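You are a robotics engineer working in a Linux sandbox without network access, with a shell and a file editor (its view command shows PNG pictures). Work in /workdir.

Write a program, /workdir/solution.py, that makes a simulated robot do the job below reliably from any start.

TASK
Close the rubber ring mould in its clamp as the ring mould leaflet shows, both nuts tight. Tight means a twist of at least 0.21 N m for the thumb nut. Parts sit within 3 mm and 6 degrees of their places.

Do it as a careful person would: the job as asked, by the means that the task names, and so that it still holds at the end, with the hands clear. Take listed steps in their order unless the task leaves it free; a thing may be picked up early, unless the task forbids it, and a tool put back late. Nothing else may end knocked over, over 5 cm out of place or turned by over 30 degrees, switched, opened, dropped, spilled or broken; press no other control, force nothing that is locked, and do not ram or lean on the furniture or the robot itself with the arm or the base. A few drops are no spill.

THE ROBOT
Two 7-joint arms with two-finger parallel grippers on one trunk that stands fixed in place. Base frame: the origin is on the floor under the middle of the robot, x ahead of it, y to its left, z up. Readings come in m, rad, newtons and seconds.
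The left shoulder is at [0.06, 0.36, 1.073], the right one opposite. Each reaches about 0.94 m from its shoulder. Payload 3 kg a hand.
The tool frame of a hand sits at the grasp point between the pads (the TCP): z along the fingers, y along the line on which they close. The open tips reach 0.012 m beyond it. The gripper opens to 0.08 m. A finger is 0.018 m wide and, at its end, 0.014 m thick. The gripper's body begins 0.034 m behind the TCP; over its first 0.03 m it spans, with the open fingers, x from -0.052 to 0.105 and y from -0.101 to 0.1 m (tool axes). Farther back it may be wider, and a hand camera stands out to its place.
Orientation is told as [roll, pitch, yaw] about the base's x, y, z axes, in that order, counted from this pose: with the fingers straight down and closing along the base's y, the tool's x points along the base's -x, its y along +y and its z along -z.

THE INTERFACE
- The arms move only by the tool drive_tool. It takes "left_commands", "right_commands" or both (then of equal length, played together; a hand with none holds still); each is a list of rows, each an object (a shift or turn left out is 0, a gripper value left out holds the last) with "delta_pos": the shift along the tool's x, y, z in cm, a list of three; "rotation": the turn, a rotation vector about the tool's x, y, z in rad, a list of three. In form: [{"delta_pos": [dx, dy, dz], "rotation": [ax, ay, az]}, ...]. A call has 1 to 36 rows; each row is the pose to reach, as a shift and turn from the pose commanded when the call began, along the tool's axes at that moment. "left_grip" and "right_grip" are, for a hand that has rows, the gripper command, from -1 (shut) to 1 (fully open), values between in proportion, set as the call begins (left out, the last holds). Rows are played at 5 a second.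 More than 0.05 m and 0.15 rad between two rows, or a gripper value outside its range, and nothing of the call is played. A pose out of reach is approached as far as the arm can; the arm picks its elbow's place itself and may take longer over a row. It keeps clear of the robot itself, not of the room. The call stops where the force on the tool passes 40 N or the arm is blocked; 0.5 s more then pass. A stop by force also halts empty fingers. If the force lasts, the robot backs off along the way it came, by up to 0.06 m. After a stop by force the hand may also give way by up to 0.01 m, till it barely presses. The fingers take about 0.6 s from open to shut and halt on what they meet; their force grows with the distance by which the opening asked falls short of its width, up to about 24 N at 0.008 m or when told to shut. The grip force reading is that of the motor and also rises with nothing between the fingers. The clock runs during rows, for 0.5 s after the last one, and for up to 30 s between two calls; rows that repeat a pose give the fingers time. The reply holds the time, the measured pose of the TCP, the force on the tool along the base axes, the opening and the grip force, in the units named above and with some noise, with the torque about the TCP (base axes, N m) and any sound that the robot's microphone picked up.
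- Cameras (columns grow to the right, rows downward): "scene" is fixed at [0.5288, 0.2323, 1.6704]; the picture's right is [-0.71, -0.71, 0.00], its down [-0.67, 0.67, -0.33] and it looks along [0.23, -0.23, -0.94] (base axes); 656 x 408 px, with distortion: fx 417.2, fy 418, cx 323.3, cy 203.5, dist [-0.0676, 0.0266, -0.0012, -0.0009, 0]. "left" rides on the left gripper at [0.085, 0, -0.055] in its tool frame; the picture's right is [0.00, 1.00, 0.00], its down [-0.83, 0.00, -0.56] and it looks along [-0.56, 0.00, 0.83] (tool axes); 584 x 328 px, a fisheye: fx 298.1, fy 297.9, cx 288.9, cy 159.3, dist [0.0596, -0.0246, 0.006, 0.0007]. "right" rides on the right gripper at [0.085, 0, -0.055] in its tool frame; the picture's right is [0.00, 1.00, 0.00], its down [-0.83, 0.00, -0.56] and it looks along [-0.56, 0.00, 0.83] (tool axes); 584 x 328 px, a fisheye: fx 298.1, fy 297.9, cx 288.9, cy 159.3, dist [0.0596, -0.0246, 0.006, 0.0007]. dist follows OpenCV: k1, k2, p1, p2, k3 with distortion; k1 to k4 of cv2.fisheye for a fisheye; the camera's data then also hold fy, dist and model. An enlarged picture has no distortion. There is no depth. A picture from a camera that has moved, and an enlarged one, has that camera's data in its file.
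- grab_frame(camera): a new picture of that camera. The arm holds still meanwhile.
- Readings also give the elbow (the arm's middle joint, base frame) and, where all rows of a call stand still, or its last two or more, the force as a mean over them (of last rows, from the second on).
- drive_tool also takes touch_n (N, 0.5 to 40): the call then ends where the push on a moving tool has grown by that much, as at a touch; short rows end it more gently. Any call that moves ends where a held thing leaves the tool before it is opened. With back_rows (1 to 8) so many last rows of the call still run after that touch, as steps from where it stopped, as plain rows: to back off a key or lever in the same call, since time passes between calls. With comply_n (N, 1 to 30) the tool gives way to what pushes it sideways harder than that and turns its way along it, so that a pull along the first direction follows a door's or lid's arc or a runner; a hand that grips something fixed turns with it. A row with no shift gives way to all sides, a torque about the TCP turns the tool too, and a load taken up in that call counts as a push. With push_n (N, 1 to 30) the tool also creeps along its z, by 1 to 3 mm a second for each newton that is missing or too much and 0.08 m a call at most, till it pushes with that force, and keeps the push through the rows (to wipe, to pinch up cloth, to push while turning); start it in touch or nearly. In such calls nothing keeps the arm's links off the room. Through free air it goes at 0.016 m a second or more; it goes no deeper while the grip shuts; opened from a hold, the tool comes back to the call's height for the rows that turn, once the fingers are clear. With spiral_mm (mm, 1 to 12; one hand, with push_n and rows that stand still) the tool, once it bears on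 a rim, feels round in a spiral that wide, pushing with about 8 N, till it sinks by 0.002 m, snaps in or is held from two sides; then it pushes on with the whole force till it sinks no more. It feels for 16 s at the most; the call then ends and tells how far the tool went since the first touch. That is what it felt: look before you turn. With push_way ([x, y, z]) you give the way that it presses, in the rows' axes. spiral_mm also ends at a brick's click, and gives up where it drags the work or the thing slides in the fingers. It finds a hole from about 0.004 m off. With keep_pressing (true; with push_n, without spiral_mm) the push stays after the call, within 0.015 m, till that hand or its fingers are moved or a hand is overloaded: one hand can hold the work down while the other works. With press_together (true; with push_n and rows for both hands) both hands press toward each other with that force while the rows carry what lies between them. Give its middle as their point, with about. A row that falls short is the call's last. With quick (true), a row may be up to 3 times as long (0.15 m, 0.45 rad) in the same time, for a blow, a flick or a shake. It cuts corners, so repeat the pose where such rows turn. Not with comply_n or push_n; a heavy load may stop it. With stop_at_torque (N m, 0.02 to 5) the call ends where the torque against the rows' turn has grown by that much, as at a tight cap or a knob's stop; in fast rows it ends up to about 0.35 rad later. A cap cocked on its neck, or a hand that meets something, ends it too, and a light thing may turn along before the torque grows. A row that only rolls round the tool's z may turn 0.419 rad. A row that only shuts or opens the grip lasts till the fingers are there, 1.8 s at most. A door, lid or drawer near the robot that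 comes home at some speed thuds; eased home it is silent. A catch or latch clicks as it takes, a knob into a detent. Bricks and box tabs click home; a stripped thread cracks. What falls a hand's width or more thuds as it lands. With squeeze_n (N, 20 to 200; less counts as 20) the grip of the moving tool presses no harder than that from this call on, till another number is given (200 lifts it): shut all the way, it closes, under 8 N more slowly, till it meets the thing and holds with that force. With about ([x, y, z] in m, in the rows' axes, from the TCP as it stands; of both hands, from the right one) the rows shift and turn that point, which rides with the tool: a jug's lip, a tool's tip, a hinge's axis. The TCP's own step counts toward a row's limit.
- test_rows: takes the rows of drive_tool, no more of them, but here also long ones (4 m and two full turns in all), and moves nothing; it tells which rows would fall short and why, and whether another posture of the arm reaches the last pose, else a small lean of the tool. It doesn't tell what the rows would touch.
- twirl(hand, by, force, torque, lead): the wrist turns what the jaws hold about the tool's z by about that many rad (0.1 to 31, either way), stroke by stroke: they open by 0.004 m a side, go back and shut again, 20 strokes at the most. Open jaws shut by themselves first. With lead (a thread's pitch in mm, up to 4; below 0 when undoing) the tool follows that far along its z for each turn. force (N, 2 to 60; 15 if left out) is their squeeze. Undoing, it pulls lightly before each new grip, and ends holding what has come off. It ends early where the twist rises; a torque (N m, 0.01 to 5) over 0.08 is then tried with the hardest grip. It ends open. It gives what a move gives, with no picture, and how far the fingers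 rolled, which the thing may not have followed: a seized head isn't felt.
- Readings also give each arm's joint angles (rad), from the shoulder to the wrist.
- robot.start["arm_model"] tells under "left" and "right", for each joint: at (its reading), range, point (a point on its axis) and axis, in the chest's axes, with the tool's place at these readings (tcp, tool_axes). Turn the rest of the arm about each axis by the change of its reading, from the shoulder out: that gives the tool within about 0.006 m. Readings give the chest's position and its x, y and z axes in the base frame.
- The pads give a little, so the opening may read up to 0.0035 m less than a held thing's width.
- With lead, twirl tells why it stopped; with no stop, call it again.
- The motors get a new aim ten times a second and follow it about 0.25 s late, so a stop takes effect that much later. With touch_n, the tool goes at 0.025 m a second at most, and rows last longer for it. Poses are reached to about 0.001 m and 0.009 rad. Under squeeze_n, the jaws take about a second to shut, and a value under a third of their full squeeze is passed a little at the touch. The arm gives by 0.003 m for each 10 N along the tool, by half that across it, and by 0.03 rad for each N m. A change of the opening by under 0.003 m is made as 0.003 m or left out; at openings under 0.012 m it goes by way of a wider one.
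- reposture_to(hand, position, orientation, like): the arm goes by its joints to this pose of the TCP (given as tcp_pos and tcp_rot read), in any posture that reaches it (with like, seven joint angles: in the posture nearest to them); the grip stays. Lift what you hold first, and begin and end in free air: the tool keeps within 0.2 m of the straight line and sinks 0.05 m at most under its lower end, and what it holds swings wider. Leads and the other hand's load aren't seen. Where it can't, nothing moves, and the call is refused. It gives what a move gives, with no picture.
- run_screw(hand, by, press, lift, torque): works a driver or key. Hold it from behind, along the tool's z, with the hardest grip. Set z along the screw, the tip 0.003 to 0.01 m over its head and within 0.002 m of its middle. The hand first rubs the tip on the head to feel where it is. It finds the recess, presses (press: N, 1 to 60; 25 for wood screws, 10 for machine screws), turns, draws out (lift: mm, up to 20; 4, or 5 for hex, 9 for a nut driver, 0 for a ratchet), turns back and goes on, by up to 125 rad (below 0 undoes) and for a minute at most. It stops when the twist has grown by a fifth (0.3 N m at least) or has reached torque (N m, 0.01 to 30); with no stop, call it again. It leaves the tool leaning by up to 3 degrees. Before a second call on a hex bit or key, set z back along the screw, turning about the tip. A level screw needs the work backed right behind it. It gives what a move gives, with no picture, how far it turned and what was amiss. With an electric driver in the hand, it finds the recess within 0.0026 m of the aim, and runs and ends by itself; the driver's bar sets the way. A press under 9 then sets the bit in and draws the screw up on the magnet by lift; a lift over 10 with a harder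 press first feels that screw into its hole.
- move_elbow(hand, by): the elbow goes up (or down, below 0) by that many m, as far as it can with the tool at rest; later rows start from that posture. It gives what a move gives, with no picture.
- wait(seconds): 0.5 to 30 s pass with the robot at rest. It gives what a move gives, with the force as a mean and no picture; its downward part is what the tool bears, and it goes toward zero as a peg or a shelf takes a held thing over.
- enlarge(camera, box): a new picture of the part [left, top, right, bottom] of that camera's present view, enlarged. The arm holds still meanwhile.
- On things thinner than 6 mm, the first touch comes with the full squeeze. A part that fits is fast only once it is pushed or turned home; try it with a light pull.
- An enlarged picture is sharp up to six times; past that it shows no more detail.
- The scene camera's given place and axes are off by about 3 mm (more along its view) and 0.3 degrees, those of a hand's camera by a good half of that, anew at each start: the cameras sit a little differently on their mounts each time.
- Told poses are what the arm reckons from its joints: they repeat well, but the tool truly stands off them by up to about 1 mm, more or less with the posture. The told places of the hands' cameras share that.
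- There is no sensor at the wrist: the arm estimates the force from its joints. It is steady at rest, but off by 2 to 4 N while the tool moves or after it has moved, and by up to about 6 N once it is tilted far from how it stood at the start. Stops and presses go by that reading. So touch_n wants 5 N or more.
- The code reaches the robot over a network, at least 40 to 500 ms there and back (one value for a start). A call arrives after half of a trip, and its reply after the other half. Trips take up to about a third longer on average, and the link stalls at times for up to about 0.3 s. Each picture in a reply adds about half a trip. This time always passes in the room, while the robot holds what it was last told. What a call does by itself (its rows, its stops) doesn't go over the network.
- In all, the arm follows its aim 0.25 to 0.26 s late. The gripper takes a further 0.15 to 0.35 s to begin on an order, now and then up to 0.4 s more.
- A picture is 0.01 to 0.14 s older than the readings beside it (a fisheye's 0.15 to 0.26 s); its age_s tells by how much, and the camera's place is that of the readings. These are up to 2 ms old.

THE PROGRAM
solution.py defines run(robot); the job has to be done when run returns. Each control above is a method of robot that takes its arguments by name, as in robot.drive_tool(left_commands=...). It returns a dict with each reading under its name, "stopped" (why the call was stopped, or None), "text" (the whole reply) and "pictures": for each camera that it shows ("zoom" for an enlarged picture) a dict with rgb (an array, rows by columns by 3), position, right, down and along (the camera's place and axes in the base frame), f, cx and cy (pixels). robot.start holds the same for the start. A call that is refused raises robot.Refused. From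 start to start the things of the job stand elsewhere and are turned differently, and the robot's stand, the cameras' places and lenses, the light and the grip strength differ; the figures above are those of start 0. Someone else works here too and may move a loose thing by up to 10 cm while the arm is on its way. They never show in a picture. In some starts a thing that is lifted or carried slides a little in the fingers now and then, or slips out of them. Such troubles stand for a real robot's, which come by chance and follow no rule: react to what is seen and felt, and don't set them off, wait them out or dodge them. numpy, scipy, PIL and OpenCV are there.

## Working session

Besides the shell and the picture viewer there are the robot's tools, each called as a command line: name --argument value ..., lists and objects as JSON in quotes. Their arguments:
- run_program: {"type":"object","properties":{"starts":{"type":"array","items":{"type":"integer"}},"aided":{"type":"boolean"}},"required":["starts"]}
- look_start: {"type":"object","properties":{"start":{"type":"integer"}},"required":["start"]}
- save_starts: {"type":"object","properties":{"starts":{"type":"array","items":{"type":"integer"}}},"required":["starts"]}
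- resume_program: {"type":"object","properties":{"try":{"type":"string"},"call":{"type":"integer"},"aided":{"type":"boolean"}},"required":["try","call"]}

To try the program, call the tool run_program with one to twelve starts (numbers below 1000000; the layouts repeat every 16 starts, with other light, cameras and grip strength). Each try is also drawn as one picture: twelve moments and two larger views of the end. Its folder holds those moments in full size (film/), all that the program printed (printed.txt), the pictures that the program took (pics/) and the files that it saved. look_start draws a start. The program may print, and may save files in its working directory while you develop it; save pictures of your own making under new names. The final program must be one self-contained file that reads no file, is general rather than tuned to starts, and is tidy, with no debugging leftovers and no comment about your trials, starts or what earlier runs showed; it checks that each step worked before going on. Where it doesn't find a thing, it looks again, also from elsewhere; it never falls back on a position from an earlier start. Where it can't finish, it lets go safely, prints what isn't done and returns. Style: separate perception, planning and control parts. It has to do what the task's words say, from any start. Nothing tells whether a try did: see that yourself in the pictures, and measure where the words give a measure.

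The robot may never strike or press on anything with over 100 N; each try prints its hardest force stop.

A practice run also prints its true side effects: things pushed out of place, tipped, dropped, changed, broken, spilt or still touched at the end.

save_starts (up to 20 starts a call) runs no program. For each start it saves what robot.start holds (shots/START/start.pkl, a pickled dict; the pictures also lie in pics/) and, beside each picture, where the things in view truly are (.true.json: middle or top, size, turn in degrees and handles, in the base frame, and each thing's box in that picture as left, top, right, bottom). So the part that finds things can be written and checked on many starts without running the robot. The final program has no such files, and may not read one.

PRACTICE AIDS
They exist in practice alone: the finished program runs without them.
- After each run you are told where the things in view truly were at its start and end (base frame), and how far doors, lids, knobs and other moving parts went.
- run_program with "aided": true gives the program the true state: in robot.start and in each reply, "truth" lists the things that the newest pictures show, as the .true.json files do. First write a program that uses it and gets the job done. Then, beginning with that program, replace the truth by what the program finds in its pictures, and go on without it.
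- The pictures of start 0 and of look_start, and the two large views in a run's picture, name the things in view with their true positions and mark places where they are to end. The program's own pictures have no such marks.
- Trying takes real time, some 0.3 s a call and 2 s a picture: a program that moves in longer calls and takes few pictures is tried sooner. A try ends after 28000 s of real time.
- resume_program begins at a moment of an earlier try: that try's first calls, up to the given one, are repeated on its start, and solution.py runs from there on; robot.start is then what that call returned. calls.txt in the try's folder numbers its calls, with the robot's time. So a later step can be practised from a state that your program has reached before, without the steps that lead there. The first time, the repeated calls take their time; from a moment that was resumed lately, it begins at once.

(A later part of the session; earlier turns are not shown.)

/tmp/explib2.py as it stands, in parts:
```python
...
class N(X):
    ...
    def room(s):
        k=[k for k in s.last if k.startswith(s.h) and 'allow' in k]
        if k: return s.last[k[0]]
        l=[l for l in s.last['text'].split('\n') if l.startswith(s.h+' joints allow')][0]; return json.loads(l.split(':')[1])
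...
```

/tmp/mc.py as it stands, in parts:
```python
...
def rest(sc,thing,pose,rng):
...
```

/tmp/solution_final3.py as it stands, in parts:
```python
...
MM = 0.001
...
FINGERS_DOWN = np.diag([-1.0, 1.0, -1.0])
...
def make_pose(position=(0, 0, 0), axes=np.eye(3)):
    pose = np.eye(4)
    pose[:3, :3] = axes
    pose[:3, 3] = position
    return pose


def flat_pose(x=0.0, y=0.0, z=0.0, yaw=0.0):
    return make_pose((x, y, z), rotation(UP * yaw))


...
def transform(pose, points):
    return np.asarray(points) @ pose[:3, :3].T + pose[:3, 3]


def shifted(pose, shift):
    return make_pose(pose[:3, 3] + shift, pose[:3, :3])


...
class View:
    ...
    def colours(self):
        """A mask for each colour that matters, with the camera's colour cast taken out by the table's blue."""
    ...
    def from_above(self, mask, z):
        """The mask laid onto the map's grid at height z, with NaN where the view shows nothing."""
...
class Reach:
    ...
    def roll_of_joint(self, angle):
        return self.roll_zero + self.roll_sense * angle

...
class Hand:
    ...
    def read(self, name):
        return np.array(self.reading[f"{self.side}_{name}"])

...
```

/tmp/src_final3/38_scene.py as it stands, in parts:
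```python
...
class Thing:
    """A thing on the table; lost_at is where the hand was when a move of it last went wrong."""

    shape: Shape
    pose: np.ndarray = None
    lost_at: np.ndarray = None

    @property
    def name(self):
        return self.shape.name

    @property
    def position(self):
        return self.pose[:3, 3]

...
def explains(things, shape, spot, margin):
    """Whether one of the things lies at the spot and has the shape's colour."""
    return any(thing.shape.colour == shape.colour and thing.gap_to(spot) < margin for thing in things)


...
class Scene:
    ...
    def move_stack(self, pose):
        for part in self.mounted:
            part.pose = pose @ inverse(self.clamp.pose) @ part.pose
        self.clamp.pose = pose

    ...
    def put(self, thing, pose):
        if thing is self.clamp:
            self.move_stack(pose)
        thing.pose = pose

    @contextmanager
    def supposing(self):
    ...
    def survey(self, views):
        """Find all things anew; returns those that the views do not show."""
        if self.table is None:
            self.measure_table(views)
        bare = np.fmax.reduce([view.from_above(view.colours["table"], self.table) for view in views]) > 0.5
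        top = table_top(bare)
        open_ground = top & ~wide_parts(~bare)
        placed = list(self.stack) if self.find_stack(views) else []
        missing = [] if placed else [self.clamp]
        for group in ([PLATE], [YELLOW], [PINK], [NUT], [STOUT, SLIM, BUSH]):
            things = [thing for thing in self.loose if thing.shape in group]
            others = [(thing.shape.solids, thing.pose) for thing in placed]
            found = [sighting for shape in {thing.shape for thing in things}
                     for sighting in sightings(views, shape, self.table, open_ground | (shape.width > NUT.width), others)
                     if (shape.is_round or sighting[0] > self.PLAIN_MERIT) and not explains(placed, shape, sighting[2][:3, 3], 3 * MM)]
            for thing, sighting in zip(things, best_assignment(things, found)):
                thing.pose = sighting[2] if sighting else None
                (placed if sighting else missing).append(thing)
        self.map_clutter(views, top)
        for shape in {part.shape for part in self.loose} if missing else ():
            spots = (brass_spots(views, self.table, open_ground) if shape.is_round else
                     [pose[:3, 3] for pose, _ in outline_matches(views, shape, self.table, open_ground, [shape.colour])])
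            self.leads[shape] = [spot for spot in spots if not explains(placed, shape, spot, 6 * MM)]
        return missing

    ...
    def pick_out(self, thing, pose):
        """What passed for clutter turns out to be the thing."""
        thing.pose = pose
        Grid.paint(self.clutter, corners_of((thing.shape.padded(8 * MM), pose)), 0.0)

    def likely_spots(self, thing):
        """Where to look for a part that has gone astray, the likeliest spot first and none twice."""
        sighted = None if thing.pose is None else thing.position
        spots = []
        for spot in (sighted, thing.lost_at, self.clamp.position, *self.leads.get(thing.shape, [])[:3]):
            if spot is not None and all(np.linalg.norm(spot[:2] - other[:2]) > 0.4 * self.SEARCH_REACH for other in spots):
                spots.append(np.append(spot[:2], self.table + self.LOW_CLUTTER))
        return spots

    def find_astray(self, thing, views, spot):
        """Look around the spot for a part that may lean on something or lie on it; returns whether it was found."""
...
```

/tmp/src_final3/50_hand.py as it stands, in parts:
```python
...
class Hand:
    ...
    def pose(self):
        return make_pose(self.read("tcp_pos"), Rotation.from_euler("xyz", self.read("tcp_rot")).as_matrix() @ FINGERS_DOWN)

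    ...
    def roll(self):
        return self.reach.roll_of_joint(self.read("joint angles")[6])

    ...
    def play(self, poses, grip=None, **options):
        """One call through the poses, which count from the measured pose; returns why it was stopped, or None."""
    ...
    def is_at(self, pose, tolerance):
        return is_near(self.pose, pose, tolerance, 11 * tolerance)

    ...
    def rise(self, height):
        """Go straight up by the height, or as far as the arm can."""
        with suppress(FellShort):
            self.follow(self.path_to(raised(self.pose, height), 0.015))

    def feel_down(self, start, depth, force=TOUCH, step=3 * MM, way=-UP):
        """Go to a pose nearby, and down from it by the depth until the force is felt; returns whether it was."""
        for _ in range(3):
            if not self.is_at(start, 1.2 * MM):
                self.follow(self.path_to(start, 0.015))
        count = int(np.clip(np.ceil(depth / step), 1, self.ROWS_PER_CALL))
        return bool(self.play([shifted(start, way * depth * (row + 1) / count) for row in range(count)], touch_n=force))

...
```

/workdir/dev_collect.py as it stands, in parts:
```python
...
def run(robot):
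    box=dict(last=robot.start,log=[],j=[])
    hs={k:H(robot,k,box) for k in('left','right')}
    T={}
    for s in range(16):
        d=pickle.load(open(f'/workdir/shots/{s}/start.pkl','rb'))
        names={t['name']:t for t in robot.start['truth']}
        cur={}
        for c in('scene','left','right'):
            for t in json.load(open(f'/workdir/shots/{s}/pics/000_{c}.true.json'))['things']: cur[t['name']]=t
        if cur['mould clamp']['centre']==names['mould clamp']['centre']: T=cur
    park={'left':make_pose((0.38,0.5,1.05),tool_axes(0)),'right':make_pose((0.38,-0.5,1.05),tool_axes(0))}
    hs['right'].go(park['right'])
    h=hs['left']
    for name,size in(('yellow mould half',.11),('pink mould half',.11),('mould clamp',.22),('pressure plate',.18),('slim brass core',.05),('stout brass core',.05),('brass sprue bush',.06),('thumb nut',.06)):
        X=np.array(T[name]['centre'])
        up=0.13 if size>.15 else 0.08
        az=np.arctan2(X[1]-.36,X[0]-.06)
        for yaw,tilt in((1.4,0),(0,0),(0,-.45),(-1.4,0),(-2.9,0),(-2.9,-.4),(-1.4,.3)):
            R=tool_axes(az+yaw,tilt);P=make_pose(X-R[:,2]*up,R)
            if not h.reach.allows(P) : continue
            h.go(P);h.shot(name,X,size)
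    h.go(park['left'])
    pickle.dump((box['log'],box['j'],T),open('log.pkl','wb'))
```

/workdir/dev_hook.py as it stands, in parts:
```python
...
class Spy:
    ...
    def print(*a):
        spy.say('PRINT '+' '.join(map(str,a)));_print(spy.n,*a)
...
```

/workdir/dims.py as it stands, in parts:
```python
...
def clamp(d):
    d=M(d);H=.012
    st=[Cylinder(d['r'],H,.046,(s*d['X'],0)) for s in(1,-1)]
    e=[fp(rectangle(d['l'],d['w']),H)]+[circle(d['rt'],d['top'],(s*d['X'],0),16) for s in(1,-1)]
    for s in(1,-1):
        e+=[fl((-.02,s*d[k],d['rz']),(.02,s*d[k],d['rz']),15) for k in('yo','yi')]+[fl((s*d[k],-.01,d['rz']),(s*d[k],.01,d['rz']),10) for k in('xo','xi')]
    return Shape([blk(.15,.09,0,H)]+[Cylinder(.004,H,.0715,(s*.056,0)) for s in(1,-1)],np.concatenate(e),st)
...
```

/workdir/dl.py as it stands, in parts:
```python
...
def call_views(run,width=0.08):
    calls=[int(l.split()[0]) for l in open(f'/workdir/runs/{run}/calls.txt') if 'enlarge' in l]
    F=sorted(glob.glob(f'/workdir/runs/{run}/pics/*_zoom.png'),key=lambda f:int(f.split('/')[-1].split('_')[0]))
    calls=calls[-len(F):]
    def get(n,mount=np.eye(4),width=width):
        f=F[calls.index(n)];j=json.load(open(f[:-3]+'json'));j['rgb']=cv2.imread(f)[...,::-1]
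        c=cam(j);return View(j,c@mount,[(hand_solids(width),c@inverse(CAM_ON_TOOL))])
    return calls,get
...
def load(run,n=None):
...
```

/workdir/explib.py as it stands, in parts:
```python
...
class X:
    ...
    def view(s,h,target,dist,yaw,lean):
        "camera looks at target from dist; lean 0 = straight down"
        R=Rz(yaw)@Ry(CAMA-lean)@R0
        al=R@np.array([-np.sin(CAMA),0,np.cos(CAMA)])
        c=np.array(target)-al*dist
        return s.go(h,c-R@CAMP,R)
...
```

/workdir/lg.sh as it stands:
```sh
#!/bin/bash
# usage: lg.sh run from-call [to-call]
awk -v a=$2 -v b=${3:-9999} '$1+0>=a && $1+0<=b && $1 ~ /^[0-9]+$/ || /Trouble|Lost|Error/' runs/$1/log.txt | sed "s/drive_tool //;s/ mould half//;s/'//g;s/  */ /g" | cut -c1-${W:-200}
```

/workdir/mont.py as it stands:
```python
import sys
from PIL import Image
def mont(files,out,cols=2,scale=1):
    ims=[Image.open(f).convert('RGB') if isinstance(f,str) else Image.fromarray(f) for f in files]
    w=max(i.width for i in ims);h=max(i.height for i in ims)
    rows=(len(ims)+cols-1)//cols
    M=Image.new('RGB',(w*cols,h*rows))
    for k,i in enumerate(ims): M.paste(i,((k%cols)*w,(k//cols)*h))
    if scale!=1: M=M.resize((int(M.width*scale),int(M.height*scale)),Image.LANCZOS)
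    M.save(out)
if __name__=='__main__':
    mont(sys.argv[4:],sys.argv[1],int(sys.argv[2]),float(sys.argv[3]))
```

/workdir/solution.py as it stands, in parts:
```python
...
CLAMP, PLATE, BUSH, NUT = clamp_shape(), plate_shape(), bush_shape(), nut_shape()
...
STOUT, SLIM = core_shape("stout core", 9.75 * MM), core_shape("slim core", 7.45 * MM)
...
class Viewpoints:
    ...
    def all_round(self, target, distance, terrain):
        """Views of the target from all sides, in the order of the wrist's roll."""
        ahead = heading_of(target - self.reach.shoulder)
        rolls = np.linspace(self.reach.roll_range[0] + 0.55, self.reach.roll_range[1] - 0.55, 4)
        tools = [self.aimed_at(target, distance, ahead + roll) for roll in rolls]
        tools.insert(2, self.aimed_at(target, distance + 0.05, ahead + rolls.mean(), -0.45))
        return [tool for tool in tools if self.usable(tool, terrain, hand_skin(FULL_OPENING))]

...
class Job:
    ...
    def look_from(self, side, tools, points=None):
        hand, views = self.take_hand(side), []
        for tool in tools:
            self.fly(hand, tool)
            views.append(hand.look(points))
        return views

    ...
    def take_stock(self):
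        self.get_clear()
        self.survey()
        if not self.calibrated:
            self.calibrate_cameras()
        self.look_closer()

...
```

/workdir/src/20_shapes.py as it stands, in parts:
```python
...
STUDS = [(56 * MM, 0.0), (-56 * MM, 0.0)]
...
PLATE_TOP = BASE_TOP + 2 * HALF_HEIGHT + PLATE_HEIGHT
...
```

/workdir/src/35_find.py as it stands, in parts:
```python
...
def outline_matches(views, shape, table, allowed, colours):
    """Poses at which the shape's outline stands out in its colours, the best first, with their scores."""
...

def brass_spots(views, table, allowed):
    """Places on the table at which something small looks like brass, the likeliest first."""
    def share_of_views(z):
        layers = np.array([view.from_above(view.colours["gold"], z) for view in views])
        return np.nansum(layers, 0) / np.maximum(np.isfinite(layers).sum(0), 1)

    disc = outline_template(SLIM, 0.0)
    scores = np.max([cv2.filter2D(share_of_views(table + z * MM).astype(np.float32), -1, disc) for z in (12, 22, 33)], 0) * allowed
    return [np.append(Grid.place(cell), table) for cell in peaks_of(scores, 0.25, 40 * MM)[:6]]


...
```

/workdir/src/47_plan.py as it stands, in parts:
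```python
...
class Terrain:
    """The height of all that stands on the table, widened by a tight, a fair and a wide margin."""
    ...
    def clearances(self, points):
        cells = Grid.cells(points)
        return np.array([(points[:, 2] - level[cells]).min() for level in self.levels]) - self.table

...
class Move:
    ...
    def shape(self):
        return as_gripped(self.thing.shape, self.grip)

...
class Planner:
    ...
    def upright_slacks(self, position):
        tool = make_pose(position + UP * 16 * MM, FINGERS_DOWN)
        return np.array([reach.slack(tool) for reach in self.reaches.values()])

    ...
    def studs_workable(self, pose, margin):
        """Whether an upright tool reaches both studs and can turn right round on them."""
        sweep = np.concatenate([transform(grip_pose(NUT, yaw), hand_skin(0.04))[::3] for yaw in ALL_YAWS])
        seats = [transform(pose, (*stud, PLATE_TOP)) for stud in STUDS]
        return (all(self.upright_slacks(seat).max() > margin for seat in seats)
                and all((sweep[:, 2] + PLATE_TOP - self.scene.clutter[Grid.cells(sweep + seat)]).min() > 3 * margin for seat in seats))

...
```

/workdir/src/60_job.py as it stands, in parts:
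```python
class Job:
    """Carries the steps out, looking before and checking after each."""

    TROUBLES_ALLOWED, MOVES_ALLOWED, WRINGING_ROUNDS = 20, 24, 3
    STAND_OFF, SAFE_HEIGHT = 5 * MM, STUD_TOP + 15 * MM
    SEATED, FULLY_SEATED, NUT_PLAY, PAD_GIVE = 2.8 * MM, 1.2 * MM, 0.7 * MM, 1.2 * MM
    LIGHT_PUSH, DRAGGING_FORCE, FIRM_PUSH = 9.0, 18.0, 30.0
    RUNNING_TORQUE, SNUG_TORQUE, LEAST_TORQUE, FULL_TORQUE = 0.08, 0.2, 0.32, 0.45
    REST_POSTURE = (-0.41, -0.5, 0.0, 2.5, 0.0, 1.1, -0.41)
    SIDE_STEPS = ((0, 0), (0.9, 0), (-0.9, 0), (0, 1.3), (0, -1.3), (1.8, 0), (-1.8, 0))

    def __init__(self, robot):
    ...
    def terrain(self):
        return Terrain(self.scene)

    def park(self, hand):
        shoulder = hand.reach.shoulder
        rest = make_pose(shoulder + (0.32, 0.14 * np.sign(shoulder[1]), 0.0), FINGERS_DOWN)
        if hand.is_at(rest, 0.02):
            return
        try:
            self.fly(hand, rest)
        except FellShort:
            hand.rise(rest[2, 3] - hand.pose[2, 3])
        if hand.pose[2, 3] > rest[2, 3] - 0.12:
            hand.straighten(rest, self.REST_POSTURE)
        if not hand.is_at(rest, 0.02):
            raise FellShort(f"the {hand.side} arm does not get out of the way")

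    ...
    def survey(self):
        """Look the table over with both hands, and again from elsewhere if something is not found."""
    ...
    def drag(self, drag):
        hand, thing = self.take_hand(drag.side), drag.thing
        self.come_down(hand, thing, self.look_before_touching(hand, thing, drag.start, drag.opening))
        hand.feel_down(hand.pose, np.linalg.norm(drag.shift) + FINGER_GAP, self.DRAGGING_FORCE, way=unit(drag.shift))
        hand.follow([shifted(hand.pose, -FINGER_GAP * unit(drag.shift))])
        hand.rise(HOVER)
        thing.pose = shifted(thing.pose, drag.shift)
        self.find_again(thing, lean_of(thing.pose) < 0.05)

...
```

```bash
cd /workdir && W=230 ./lg.sh 076_start177 843 902 | grep -v "^[0-9]* [0-9]* [lr] n=.*grip: 1.0.*| *$"; cat > /tmp/w7.py <<'E'
exec(open('/workdir/dl.py').read())
S=pickle.loads(zlib.decompress(open('/workdir/runs/076_start177/states.z','rb').read()));print(sorted(S))
n=[k for k in S if 885<k<898][0]
sc,P,_=load('076_start177',n)
im=np.dstack([np.clip(sc.clutter*1500,0,255),sc.bare*80,np.clip(Terrain(sc).heights*3000,0,255)]).astype(np.uint8)
sc2,P2,_=load('076_start177',841)
im2=np.dstack([np.clip(sc2.clutter*1500,0,255),sc2.bare*80,np.clip(Terrain(sc2).heights*3000,0,255)]).astype(np.uint8)
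mont([im,im2],'v/a.png',2,1)
for s,p in((sc,P),(sc2,P2)):
    print(s.clamp.position,[p.upright_slacks(transform(s.clamp.pose,(*st,PLATE_TOP)))*1e3 for st in STUDS],[p.studs_workable(s.clamp.pose,m*MM) for m in(0,2,4,7,10)])
E
python /tmp/w7.py
```

```text
843 2597 reposture_to l n=0 {hand: left, position: [0.3799, 0.5, 1.073], orientation: [0.0, 0.0, 0.0], like: [-0.41, -0.5, 0.0, 2.5, 0.0, 1.1, -0.41]} p=[ 380.2 500.2 1072.7] F=[ 1.2 -0.4 1.5] Mz=0.07 w=80.0/0 j3=0.11 j7=-0.47 ez=
852 2613 survey -> [thumb nut]
866 2649 survey -> [thumb nut]
868 2663 fit pressure plate v1 sup=0.99 d=[0.4 0.7 0.1] r=[ 0. -0. -0.1] err=[-0.6 0.8 0.5] 0.4
868 2663 fit clamp v1 sup=0.97 d=[0.4 0.7 0.1] r=[ 0. -0. -0.] err=[-0. 0.2 0.3] 0.0
868 2663 fit clamp v1 sup=0.98 d=[-0. -0. 0.] r=[ 0. 0. -0.] err=[-0. 0.2 0.3] 0.0
868 2663 fit pressure plate v1 sup=1.00 d=[-0. -0. 0.] r=[ 0. -0. -0.] err=[-0.7 0.8 0.5] 0.4
868 2663 fit thumb nut v1 sup=0.13 d=[ 0. 0. -0.6] r=[ 0. -0. -17.2] err=[-111.8 -8.7 -0.4] 4.8
868 2663 NUT ok=False play=7.18 [(press, [0.784, 0.792], 0, -175.0), (thumb, [0.799, 0.814], 0, -107.0)]
868 2663 INPLACE thumb nut False mounted=False [(-0.6, 0, 0.13), (-0.6, 0, 0.13)]
870 2668 reposture_to l n=0 {hand: left, position: [0.3799, 0.5, 1.073], orientation: [0.0, 0.0, 0.0], like: [-0.41, -0.5, 0.0, 2.5, 0.0, 1.1, -0.41]} p=[ 379.8 500.8 1072.8] F=[ 0.9 0.1 -0.7] Mz=-0.01 w=80.0/0 j3=0.10 j7=-0.48 ez
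880 2687 ASTRAY thumb nut v5 spot=[ 427.7 -222.4] False [([0.706, 0.031, 0.807], 0), ([0.477, 0.013, 0.754], 90)]
882 2700 reposture_to r n=0 {hand: right, position: [0.3799, -0.5, 1.073], orientation: [0.0, 0.0, 0.0], like: [-0.41, -0.5, 0.0, 2.5, 0.0, 1.1, -0.41]} p=[ 380. -499.7 1072.8] F=[2.9 0. 2.5] Mz=-0.05 w=79.8/0 j3=0.10 j7=-0.47 ez=
892 2722 ASTRAY thumb nut v5 spot=[650. 27.2] True mid=[718.9 40.3 764.2] lean=80 roll=8 err=[ 12.9 9.3 -42.8] -1.6 [([0.706, 0.031, 0.807], 0), ([0.477, 0.013, 0.754], 90)]
892 2722 fit thumb nut v5 sup=0.66 d=[-0.1 1.1 -0.1] r=[-0. -0. 0.2] err=[ 12.8 10.4 -42.9] -1.4
892 2722 carry_out clamp right cost=1.4 host=None tilt=[0.0, 0.0]
894 2746 reposture_to l n=0 {hand: left, position: [0.3799, 0.5, 1.073], orientation: [0.0, 0.0, 0.0], like: [-0.41, -0.5, 0.0, 2.5, 0.0, 1.1, -0.41]} p=[ 379.9 499.9 1072.6] F=[ 0.1 -0.2 1.3] Mz=0.02 w=80.0/0 j3=0.11 j7=-0.48 ez=
895 2750 r n=19 {right_grip: 0.75} p=[641.8 25.5 844.7] F=[1.3 0.6 1.8] Mz=0.12 w=69.8/0 j3=0.49 j7=0.75 ez=1.24 | 
896 2750 fit pressure plate v1 sup=0.79 d=[ 0.1 -1. 0.1] r=[ 0. -0. 0.] err=[-0.6 -0.1 0.6] 0.4
896 2750 fit clamp v1 sup=0.88 d=[ 0.1 -0.9 0.1] r=[-0. -0. 0.] err=[ 0. -0.8 0.5] 0.1
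896 2750 fit clamp v1 sup=0.95 d=[ 0. 0. -0.] r=[ 0. 0. -0.] err=[ 0. -0.8 0.5] 0.0
896 2750 fit pressure plate v1 sup=0.78 d=[-0. -0. -0.] r=[ 0. -0. -0.] err=[-0.6 -0.1 0.6] 0.4
897 2753 r n=9 {} p=[641.3 25.1 777.3] F=[0. 1.4 2. ] Mz=0.15 w=69.8/0 j3=0.43 j7=0.77 ez=1.20 | 
898 2755 r n=4 {touch_n: 7.0} p=[641.3 25.5 769.2] F=[ 2. -0.2 3.3] Mz=0.13 w=69.8/0 j3=0.44 j7=0.78 ez=1.20 | stopped in row 4 (right hand): TOUCH
898 2755 PRINT Set back: the fingers came down on something at the clamp.
899 2756 r n=1 {right_grip: 0.95} p=[641.2 25.5 769.2] F=[ 1.8 -0.3 3. ] Mz=0.13 w=77.8/0 j3=0.44 j7=0.78 ez=1.20 | 
900 2758 r n=9 {} p=[640.9 24.9 843.9] F=[ 2.2 -0.3 0.7] Mz=-0.02 w=77.8/0 j3=0.48 j7=0.75 ez=1.24 | 
[209, 221, 223, 238, 248, 261, 267, 273, 305, 328, 355, 379, 406, 430, 458, 482, 510, 534, 561, 585, 613, 637, 664, 688, 715, 739, 766, 790, 817, 841, 868, 892, 898, 926, 950, 977, 1001, 1029, 1053, 1080, 1104, 1131]
[0.65 0.03 0.74] [array([40.31, 71.35]), array([138.46, 163.18])] [True, True, True, True, True]
[0.65 0.03 0.74] [array([40.47, 71.23]), array([138.64, 163.03])] [True, True, True, True, True]
```

View /workdir/v/a.png

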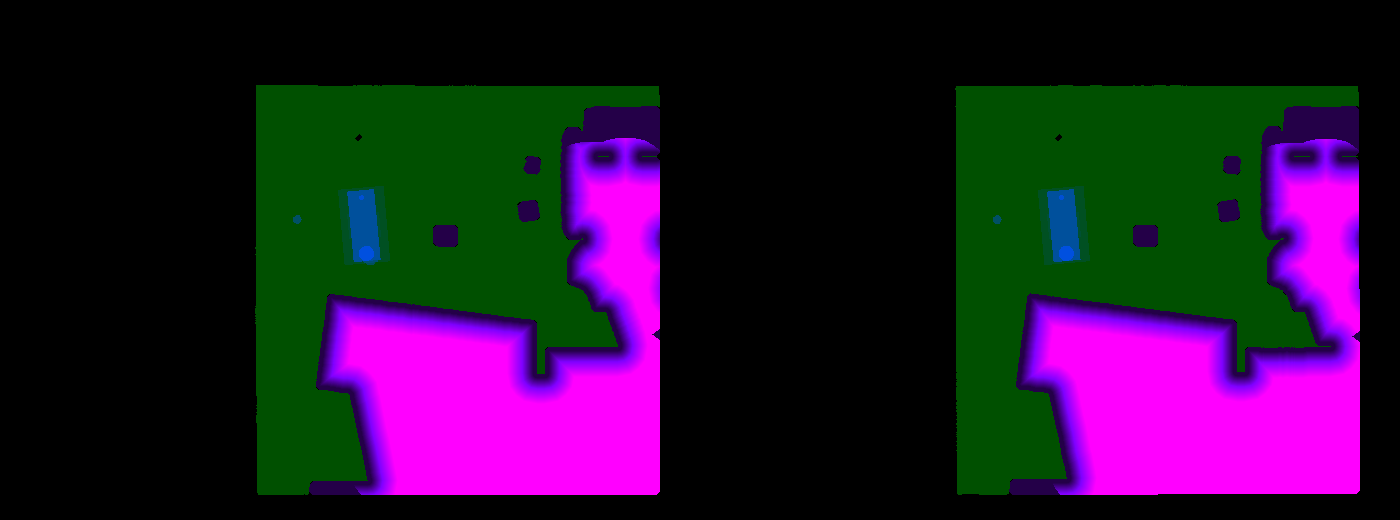

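```bash
cd /workdir && python - <<'E'
def sub(f,a,b):
    s=open(f).read();assert s.count(a)==1,(f,a,s.count(a));open(f,'w').write(s.replace(a,b))
F='src/35_find.py'
sub(F,'''def brass_spots(views, table, allowed):
    """Places on the table at which something small looks like brass, the likeliest first."""''','''def specks_of(views, colour, table, allowed):
    """Places on the table at which something small has the colour, the likeliest first."""''')
sub(F,'view.from_above(view.colours["gold"], z) for view in views])','view.from_above(view.colours[colour], z) for view in views])')
F='src/38_scene.py'
sub(F,'''            spots = (brass_spots(views, self.table, open_ground) if shape.is_round else
                     [pose[:3, 3] for pose, _ in outline_matches(views, shape, self.table, open_ground, [shape.colour])])
            self.leads[shape] = [spot for spot in spots if not explains(placed, shape, spot, 6 * MM)]
''','''            specks = specks_of(views, shape.colour, self.table, open_ground)
            outlines = [] if shape.is_round else [pose[:3, 3] for pose, _ in outline_matches(views, shape, self.table, open_ground, [shape.colour])]
            outlines, specks = ([spot for spot in spots if not explains(placed, shape, spot, 6 * MM)] for spots in (outlines, specks))
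            self.leads[shape] = outlines[:2] + specks
''')
sub(F,'''    """A thing on the table; lost_at is where the hand was when a move of it last went wrong."""
''','''    """A thing on the table. It was last left or closely seen at known_at; a move of it went wrong with the hand at lost_at."""
''')
sub(F,'''    lost_at: np.ndarray = None
''','''    known_at: np.ndarray = None
    lost_at: np.ndarray = None
''')
sub(F,'''            self.move_stack(pose)
        thing.pose = pose

    @contextmanager''','''            self.move_stack(pose)
        thing.pose, thing.known_at = pose, pose[:3, 3]

    @contextmanager''')
sub(F,'''turns out to be the thing."""
        thing.pose = pose
''','''turns out to be the thing."""
        self.put(thing, pose)
''')
sub(F,'(sighted, thing.lost_at, self.clamp.position, *self.leads.get(thing.shape, [])[:3])','(sighted, thing.lost_at, thing.known_at, self.clamp.position, *self.leads.get(thing.shape, [])[:4])')
F='src/60_job.py'
sub(F,'thing.pose = shifted(thing.pose, drag.shift)','self.scene.put(thing, shifted(thing.pose, drag.shift))')
sub(F,'''        except FellShort:
            hand.rise(rest[2, 3] - hand.pose[2, 3])
''','''        except FellShort:
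            hand.rise(rest[2, 3] - hand.pose[2, 3])
            if rest[2, 3] - 0.2 < hand.pose[2, 3] < rest[2, 3] - 0.1:
                hand.unwind()
                hand.rise(rest[2, 3] - hand.pose[2, 3])
''')
sub(F,'= 20, 24, 3','= 16, 24, 3')
sub('src/50_hand.py','''    def feel_down(self''','''    def unwind(self):
        """Roll the tool where it stands, back from the end of the wrist's range."""
        turn = np.clip(self.roll - self.reach.roll_range.mean(), -1.5, 1.5)
        self.play([self.pose @ flat_pose(yaw=share * turn) for share in np.linspace(0.1, 1, 10)])

    def feel_down(self''')
E
cat > /tmp/w8.py <<'E'
exec(open('/workdir/dl.py').read())
sc,P,views=load('076_start177',273)
for a,b in((281,289),(281,303)):
    vs=views(a,b);print(len(vs),[t.name for t in sc.survey(vs)],{k.name:[(s[:2]*1e3).round() for s in v] for k,v in sc.leads.items()})
r=P.reaches['right'];print(r.roll_range,r.roll_sense,r.roll_of_joint(2.09))
p=make_pose((.42,-.22,.93),FINGERS_DOWN);print(r.roll(p),r.roll(p@flat_pose(yaw=.3)))
E
python /tmp/w8.py; grep -n "^26[1-3] " runs/076_start177/log.txt | cut -c1-700
```

```text
71:261  1072   drive_tool r n=8 {} p=[473.    9.3 812.8] F=[-0.7  0.2  1.2] Mz=-0.05 w=36.7/0 j3=2.75 j7=0.67 ez=1.30 | 
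72:262  1074   drive_tool r n=18 {'right_grip': 1.0} p=[ 432.8 -202.5  920.2] F=[0.3 0.1 2.8] Mz=0.07 w=79.8/0 j3=1.86 j7=2.06 ez=1.37 | right hand out of reach, approached as far as the arm can: row 7 (row 7: joint 6, 7 at its end (1 is at the shoulder); short by 0.007 m and 0.017 rad)
73:263  1076   drive_tool r n=16 {'right_grip': 1.0} p=[ 430.8 -211.9  922.9] F=[0.1 1.4 1.8] Mz=0.08 w=79.8/0 j3=1.81 j7=2.08 ez=1.37 | right hand out of reach, approached as far as the arm can: row 2 (row 2: joint 6, 7 at its end (1 is at the shoulder); short by 0.019 m and 0.035 rad)Traceback (most recent call last):
  File "/tmp/w8.py", line 4, in <module>
    vs=views(a,b);print(len(vs),[t.name for t in sc.survey(vs)],{k.name:[(s[:2]*1e3).round() for s in v] for k,v in sc.leads.items()})
                                                 ~~~~~~~~~^^^^
  File "/workdir/src/38_scene.py", line 164, in survey
    bare = np.fmax.reduce([view.from_above(view.colours["table"], self.table) for view in views]) > 0.5
           ~~~~~~~~~~~~~~^^^^^^^^^^^^^^^^^^^^^^^^^^^^^^^^^^^^^^^^^^^^^^^^^^^^^^^^^^^^^^^^^^^^^^^^
ValueError: zero-size array to reduction operation fmax which has no identity
```

```bash
cd /workdir && cat > /tmp/w8.py <<'E'
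exec(open('/workdir/dl.py').read())
sc,P,_=load('076_start177',273)
S=pickle.loads(zlib.decompress(open('/workdir/runs/075_start177/states.z','rb').read()));M=pickle.loads(zlib.decompress(S[209]))['mounts']
calls,g=call_views('076_start177')
sides={}
for l in open('/workdir/runs/076_start177/log.txt'):
    w=l.split()
    if len(w)>3 and w[2] in('drive_tool','reposture_to'): sides[int(w[0])+211]={'l':'left','r':'right'}[w[3]]
views=lambda a,b:[g(c,M[sides[c]]) for c in calls if a+210<=c<=b+210]
for a,b in((281,289),(281,303),(843,866)):
    vs=views(a,b);print(len(vs),[t.name for t in sc.survey(vs)],{k.name:[(s[:2]*1e3).round() for s in v] for k,v in sc.leads.items()})
r=P.reaches['right'];print(r.roll_range,r.roll_sense,r.roll_of_joint(2.09))
p=make_pose((.42,-.22,.93),FINGERS_DOWN);print(r.roll(p),r.roll(p@flat_pose(yaw=.3)))
E
python /tmp/w8.py
```

```text
4 ['thumb nut'] {'sprue bush': [array([682., 172.]), array([682., 208.]), array([630., 372.]), array([634., 336.]), array([604., 368.])], 'thumb nut': [array([474.,  18.]), array([518., 370.]), array([516., 342.]), array([542., 368.]), array([542., 346.])]}
10 ['thumb nut'] {'sprue bush': [array([632., 370.]), array([608., 338.]), array([682., 208.]), array([604., 368.]), array([636., 342.])], 'thumb nut': [array([474.,  18.]), array([518., 370.]), array([542., 368.]), array([542., 346.]), array([516., 348.]), array([924., 388.])]}
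10 ['thumb nut'] {'sprue bush': [array([632., 370.]), array([608., 338.]), array([604., 368.]), array([682., 206.]), array([656., 210.])], 'thumb nut': [array([474.,  18.]), array([518., 370.]), array([542., 368.]), array([928., 390.]), array([518., 346.]), array([542., 346.])]}
[-2.08  3.65] -1.0 -2.090379379698228
-0.3707974776681735 -0.6707974776681735
```

```bash
cd /workdir && python - <<'E'
def sub(f,a,b):
    s=open(f).read();assert s.count(a)==1,(f,a,s.count(a));open(f,'w').write(s.replace(a,b))
sub('src/60_job.py','''            if rest[2, 3] - 0.2 < hand.pose[2, 3] < rest[2, 3] - 0.1:
                hand.unwind()
                hand.rise(rest[2, 3] - hand.pose[2, 3])
        if hand.pose[2, 3] > rest[2, 3] - 0.12:
''','''        if hand.pose[2, 3] < free_air:
            hand.unwind(self.terrain())
            hand.rise(rest[2, 3] - hand.pose[2, 3])
        if hand.pose[2, 3] > free_air:
''')
sub('src/60_job.py','''        if hand.is_at(rest, 0.02):
            return
''','''        free_air = rest[2, 3] - 0.12
        if hand.is_at(rest, 0.02):
            return
''')
sub('src/50_hand.py','''    def unwind(self):
        """Roll the tool where it stands, back from the end of the wrist's range."""
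        turn = np.clip(self.roll - self.reach.roll_range.mean(), -1.5, 1.5)
        self.play([self.pose @ flat_pose(yaw=share * turn) for share in np.linspace(0.1, 1, 10)])
''','''    def unwind(self, terrain):
        """Roll the tool where it stands back from the end of the wrist's range, as far as there is room."""
        turn = np.clip(self.roll - self.reach.roll_range.mean(), -1.5, 1.5)
        poses = (self.pose @ flat_pose(yaw=share * turn) for share in np.linspace(0.1, 1, 10))
        self.play([self.pose, *itertools.takewhile(lambda pose: terrain.clearances(transform(pose, self.skin))[2] > 10 * MM, poses)])
''')
import json
for s in range(16):
    T={}
    for c in('scene','left','right'):
        for t in json.load(open(f'/workdir/shots/{s}/pics/000_{c}.true.json'))['things']: T[t['name']]=t
    print(s,[(n,t['centre'][:2],t.get('size')) for n,t in T.items() if not any(k in n for k in('mould','plate','brass','thumb','bush block','card box'))])
E
```

```text
0 [('black case', [0.68, 0.31], [0.038, 0.038, 0.018]), ('orange case', [0.77, 0.305], [0.038, 0.038, 0.018])]
1 [('orange case', [0.62, 0.355], [0.038, 0.038, 0.018]), ('black case', [0.53, 0.36], [0.038, 0.038, 0.018])]
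2 [('black case', [0.53, 0.36], [0.038, 0.038, 0.018]), ('orange case', [0.62, 0.355], [0.038, 0.038, 0.018])]
3 [('black case', [0.53, 0.26], [0.038, 0.038, 0.018]), ('orange case', [0.62, 0.255], [0.038, 0.038, 0.018])]
4 [('black case', [0.58, 0.41], [0.038, 0.038, 0.018]), ('orange case', [0.67, 0.405], [0.038, 0.038, 0.018])]
5 [('black case', [0.68, 0.41], [0.038, 0.038, 0.018])]
6 [('black case', [0.63, 0.26], [0.038, 0.038, 0.018]), ('orange case', [0.72, 0.255], [0.038, 0.038, 0.018])]
7 [('black case', [0.53, 0.31], [0.038, 0.038, 0.018]), ('orange case', [0.62, 0.305], [0.038, 0.038, 0.018])]
8 [('orange case', [0.62, 0.305], [0.038, 0.038, 0.018]), ('black case', [0.53, 0.31], [0.038, 0.038, 0.018])]
9 [('black case', [0.63, 0.36], [0.038, 0.038, 0.018]), ('orange case', [0.72, 0.355], [0.038, 0.038, 0.018])]
10 [('black case', [0.58, 0.41], [0.038, 0.038, 0.018]), ('orange case', [0.67, 0.405], [0.038, 0.038, 0.018])]
11 [('black case', [0.58, 0.31], [0.038, 0.038, 0.018]), ('orange case', [0.67, 0.305], [0.038, 0.038, 0.018])]
12 [('black case', [0.63, 0.21], [0.038, 0.038, 0.018]), ('orange case', [0.72, 0.205], [0.038, 0.038, 0.018])]
13 [('black case', [0.63, 0.31], [0.038, 0.038, 0.018]), ('orange case', [0.72, 0.305], [0.038, 0.038, 0.018])]
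14 [('black case', [0.53, 0.21], [0.038, 0.038, 0.018]), ('orange case', [0.62, 0.205], [0.038, 0.038, 0.018])]
15 [('black case', [0.68, 0.26], [0.038, 0.038, 0.018]), ('orange case', [0.77, 0.255], [0.038, 0.038, 0.018])]
```

```bash
cd /workdir && python - <<'E'
def sub(f,a,b):
    s=open(f).read();assert s.count(a)==1,(f,a,s.count(a));open(f,'w').write(s.replace(a,b))
F='src/38_scene.py'
sub(F,'''            specks = specks_of(views, shape.colour, self.table, open_ground)
            outlines = [] if shape.is_round else [pose[:3, 3] for pose, _ in outline_matches(views, shape, self.table, open_ground, [shape.colour])]
            outlines, specks = ([spot for spot in spots if not explains(placed, shape, spot, 6 * MM)] for spots in (outlines, specks))
            self.leads[shape] = outlines[:2] + specks
''','''            matches = [] if shape.is_round else outline_matches(views, shape, self.table, open_ground, [shape.colour])
            specks = [] if shape.width > NUT.width else specks_of(views, shape.colour, self.table, open_ground)
            spots = [pose[:3, 3] for pose, _ in matches] + specks
            self.leads[shape] = [spot for spot in spots if not explains(placed, shape, spot, 6 * MM)]
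''')
sub(F,'''self.clamp.position, *self.leads.get(thing.shape, [])[:4]):''','''self.clamp.position, *self.leads.get(thing.shape, [])):''')
sub(F,'''                spots.append(np.append(spot[:2], self.table + self.LOW_CLUTTER))
        return spots
''','''                spots.append(np.append(spot[:2], self.table + self.LOW_CLUTTER))
        return spots[:6]
''')
E
cat > /tmp/ex_cases.py <<'E'

def experiment(job,spy):
    job.take_stock()
    sc=job.scene
    for name,shapes in (('black case',(NUT,)),('orange case',(STOUT,BUSH))):
        c=[t['centre'] for t in spy.start['truth']+spy.truth if t['name']==name]
        if not c: continue
        spot=np.array([c[0][0]+.012,c[0][1]-.012,sc.table+.024])
        vs=job.look_from('left',job.hands['left'].viewpoints.all_round(spot,0.24,job.terrain()))
        for sh in shapes:
            _f=fit_any_pose
            def f(*a):
                r=_f(*a);print(name,sh.name,len(vs),round(r[1],2),None if r[0] is None else r[0][:3,3]*1e3);return r
            globals()['fit_any_pose']=f
            sc.find_astray(Thing(sh),vs,spot)
            globals()['fit_any_pose']=_f
E
./build.sh; cat /tmp/ex_cases.py >> solution.py
```

```text
(no output)
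```

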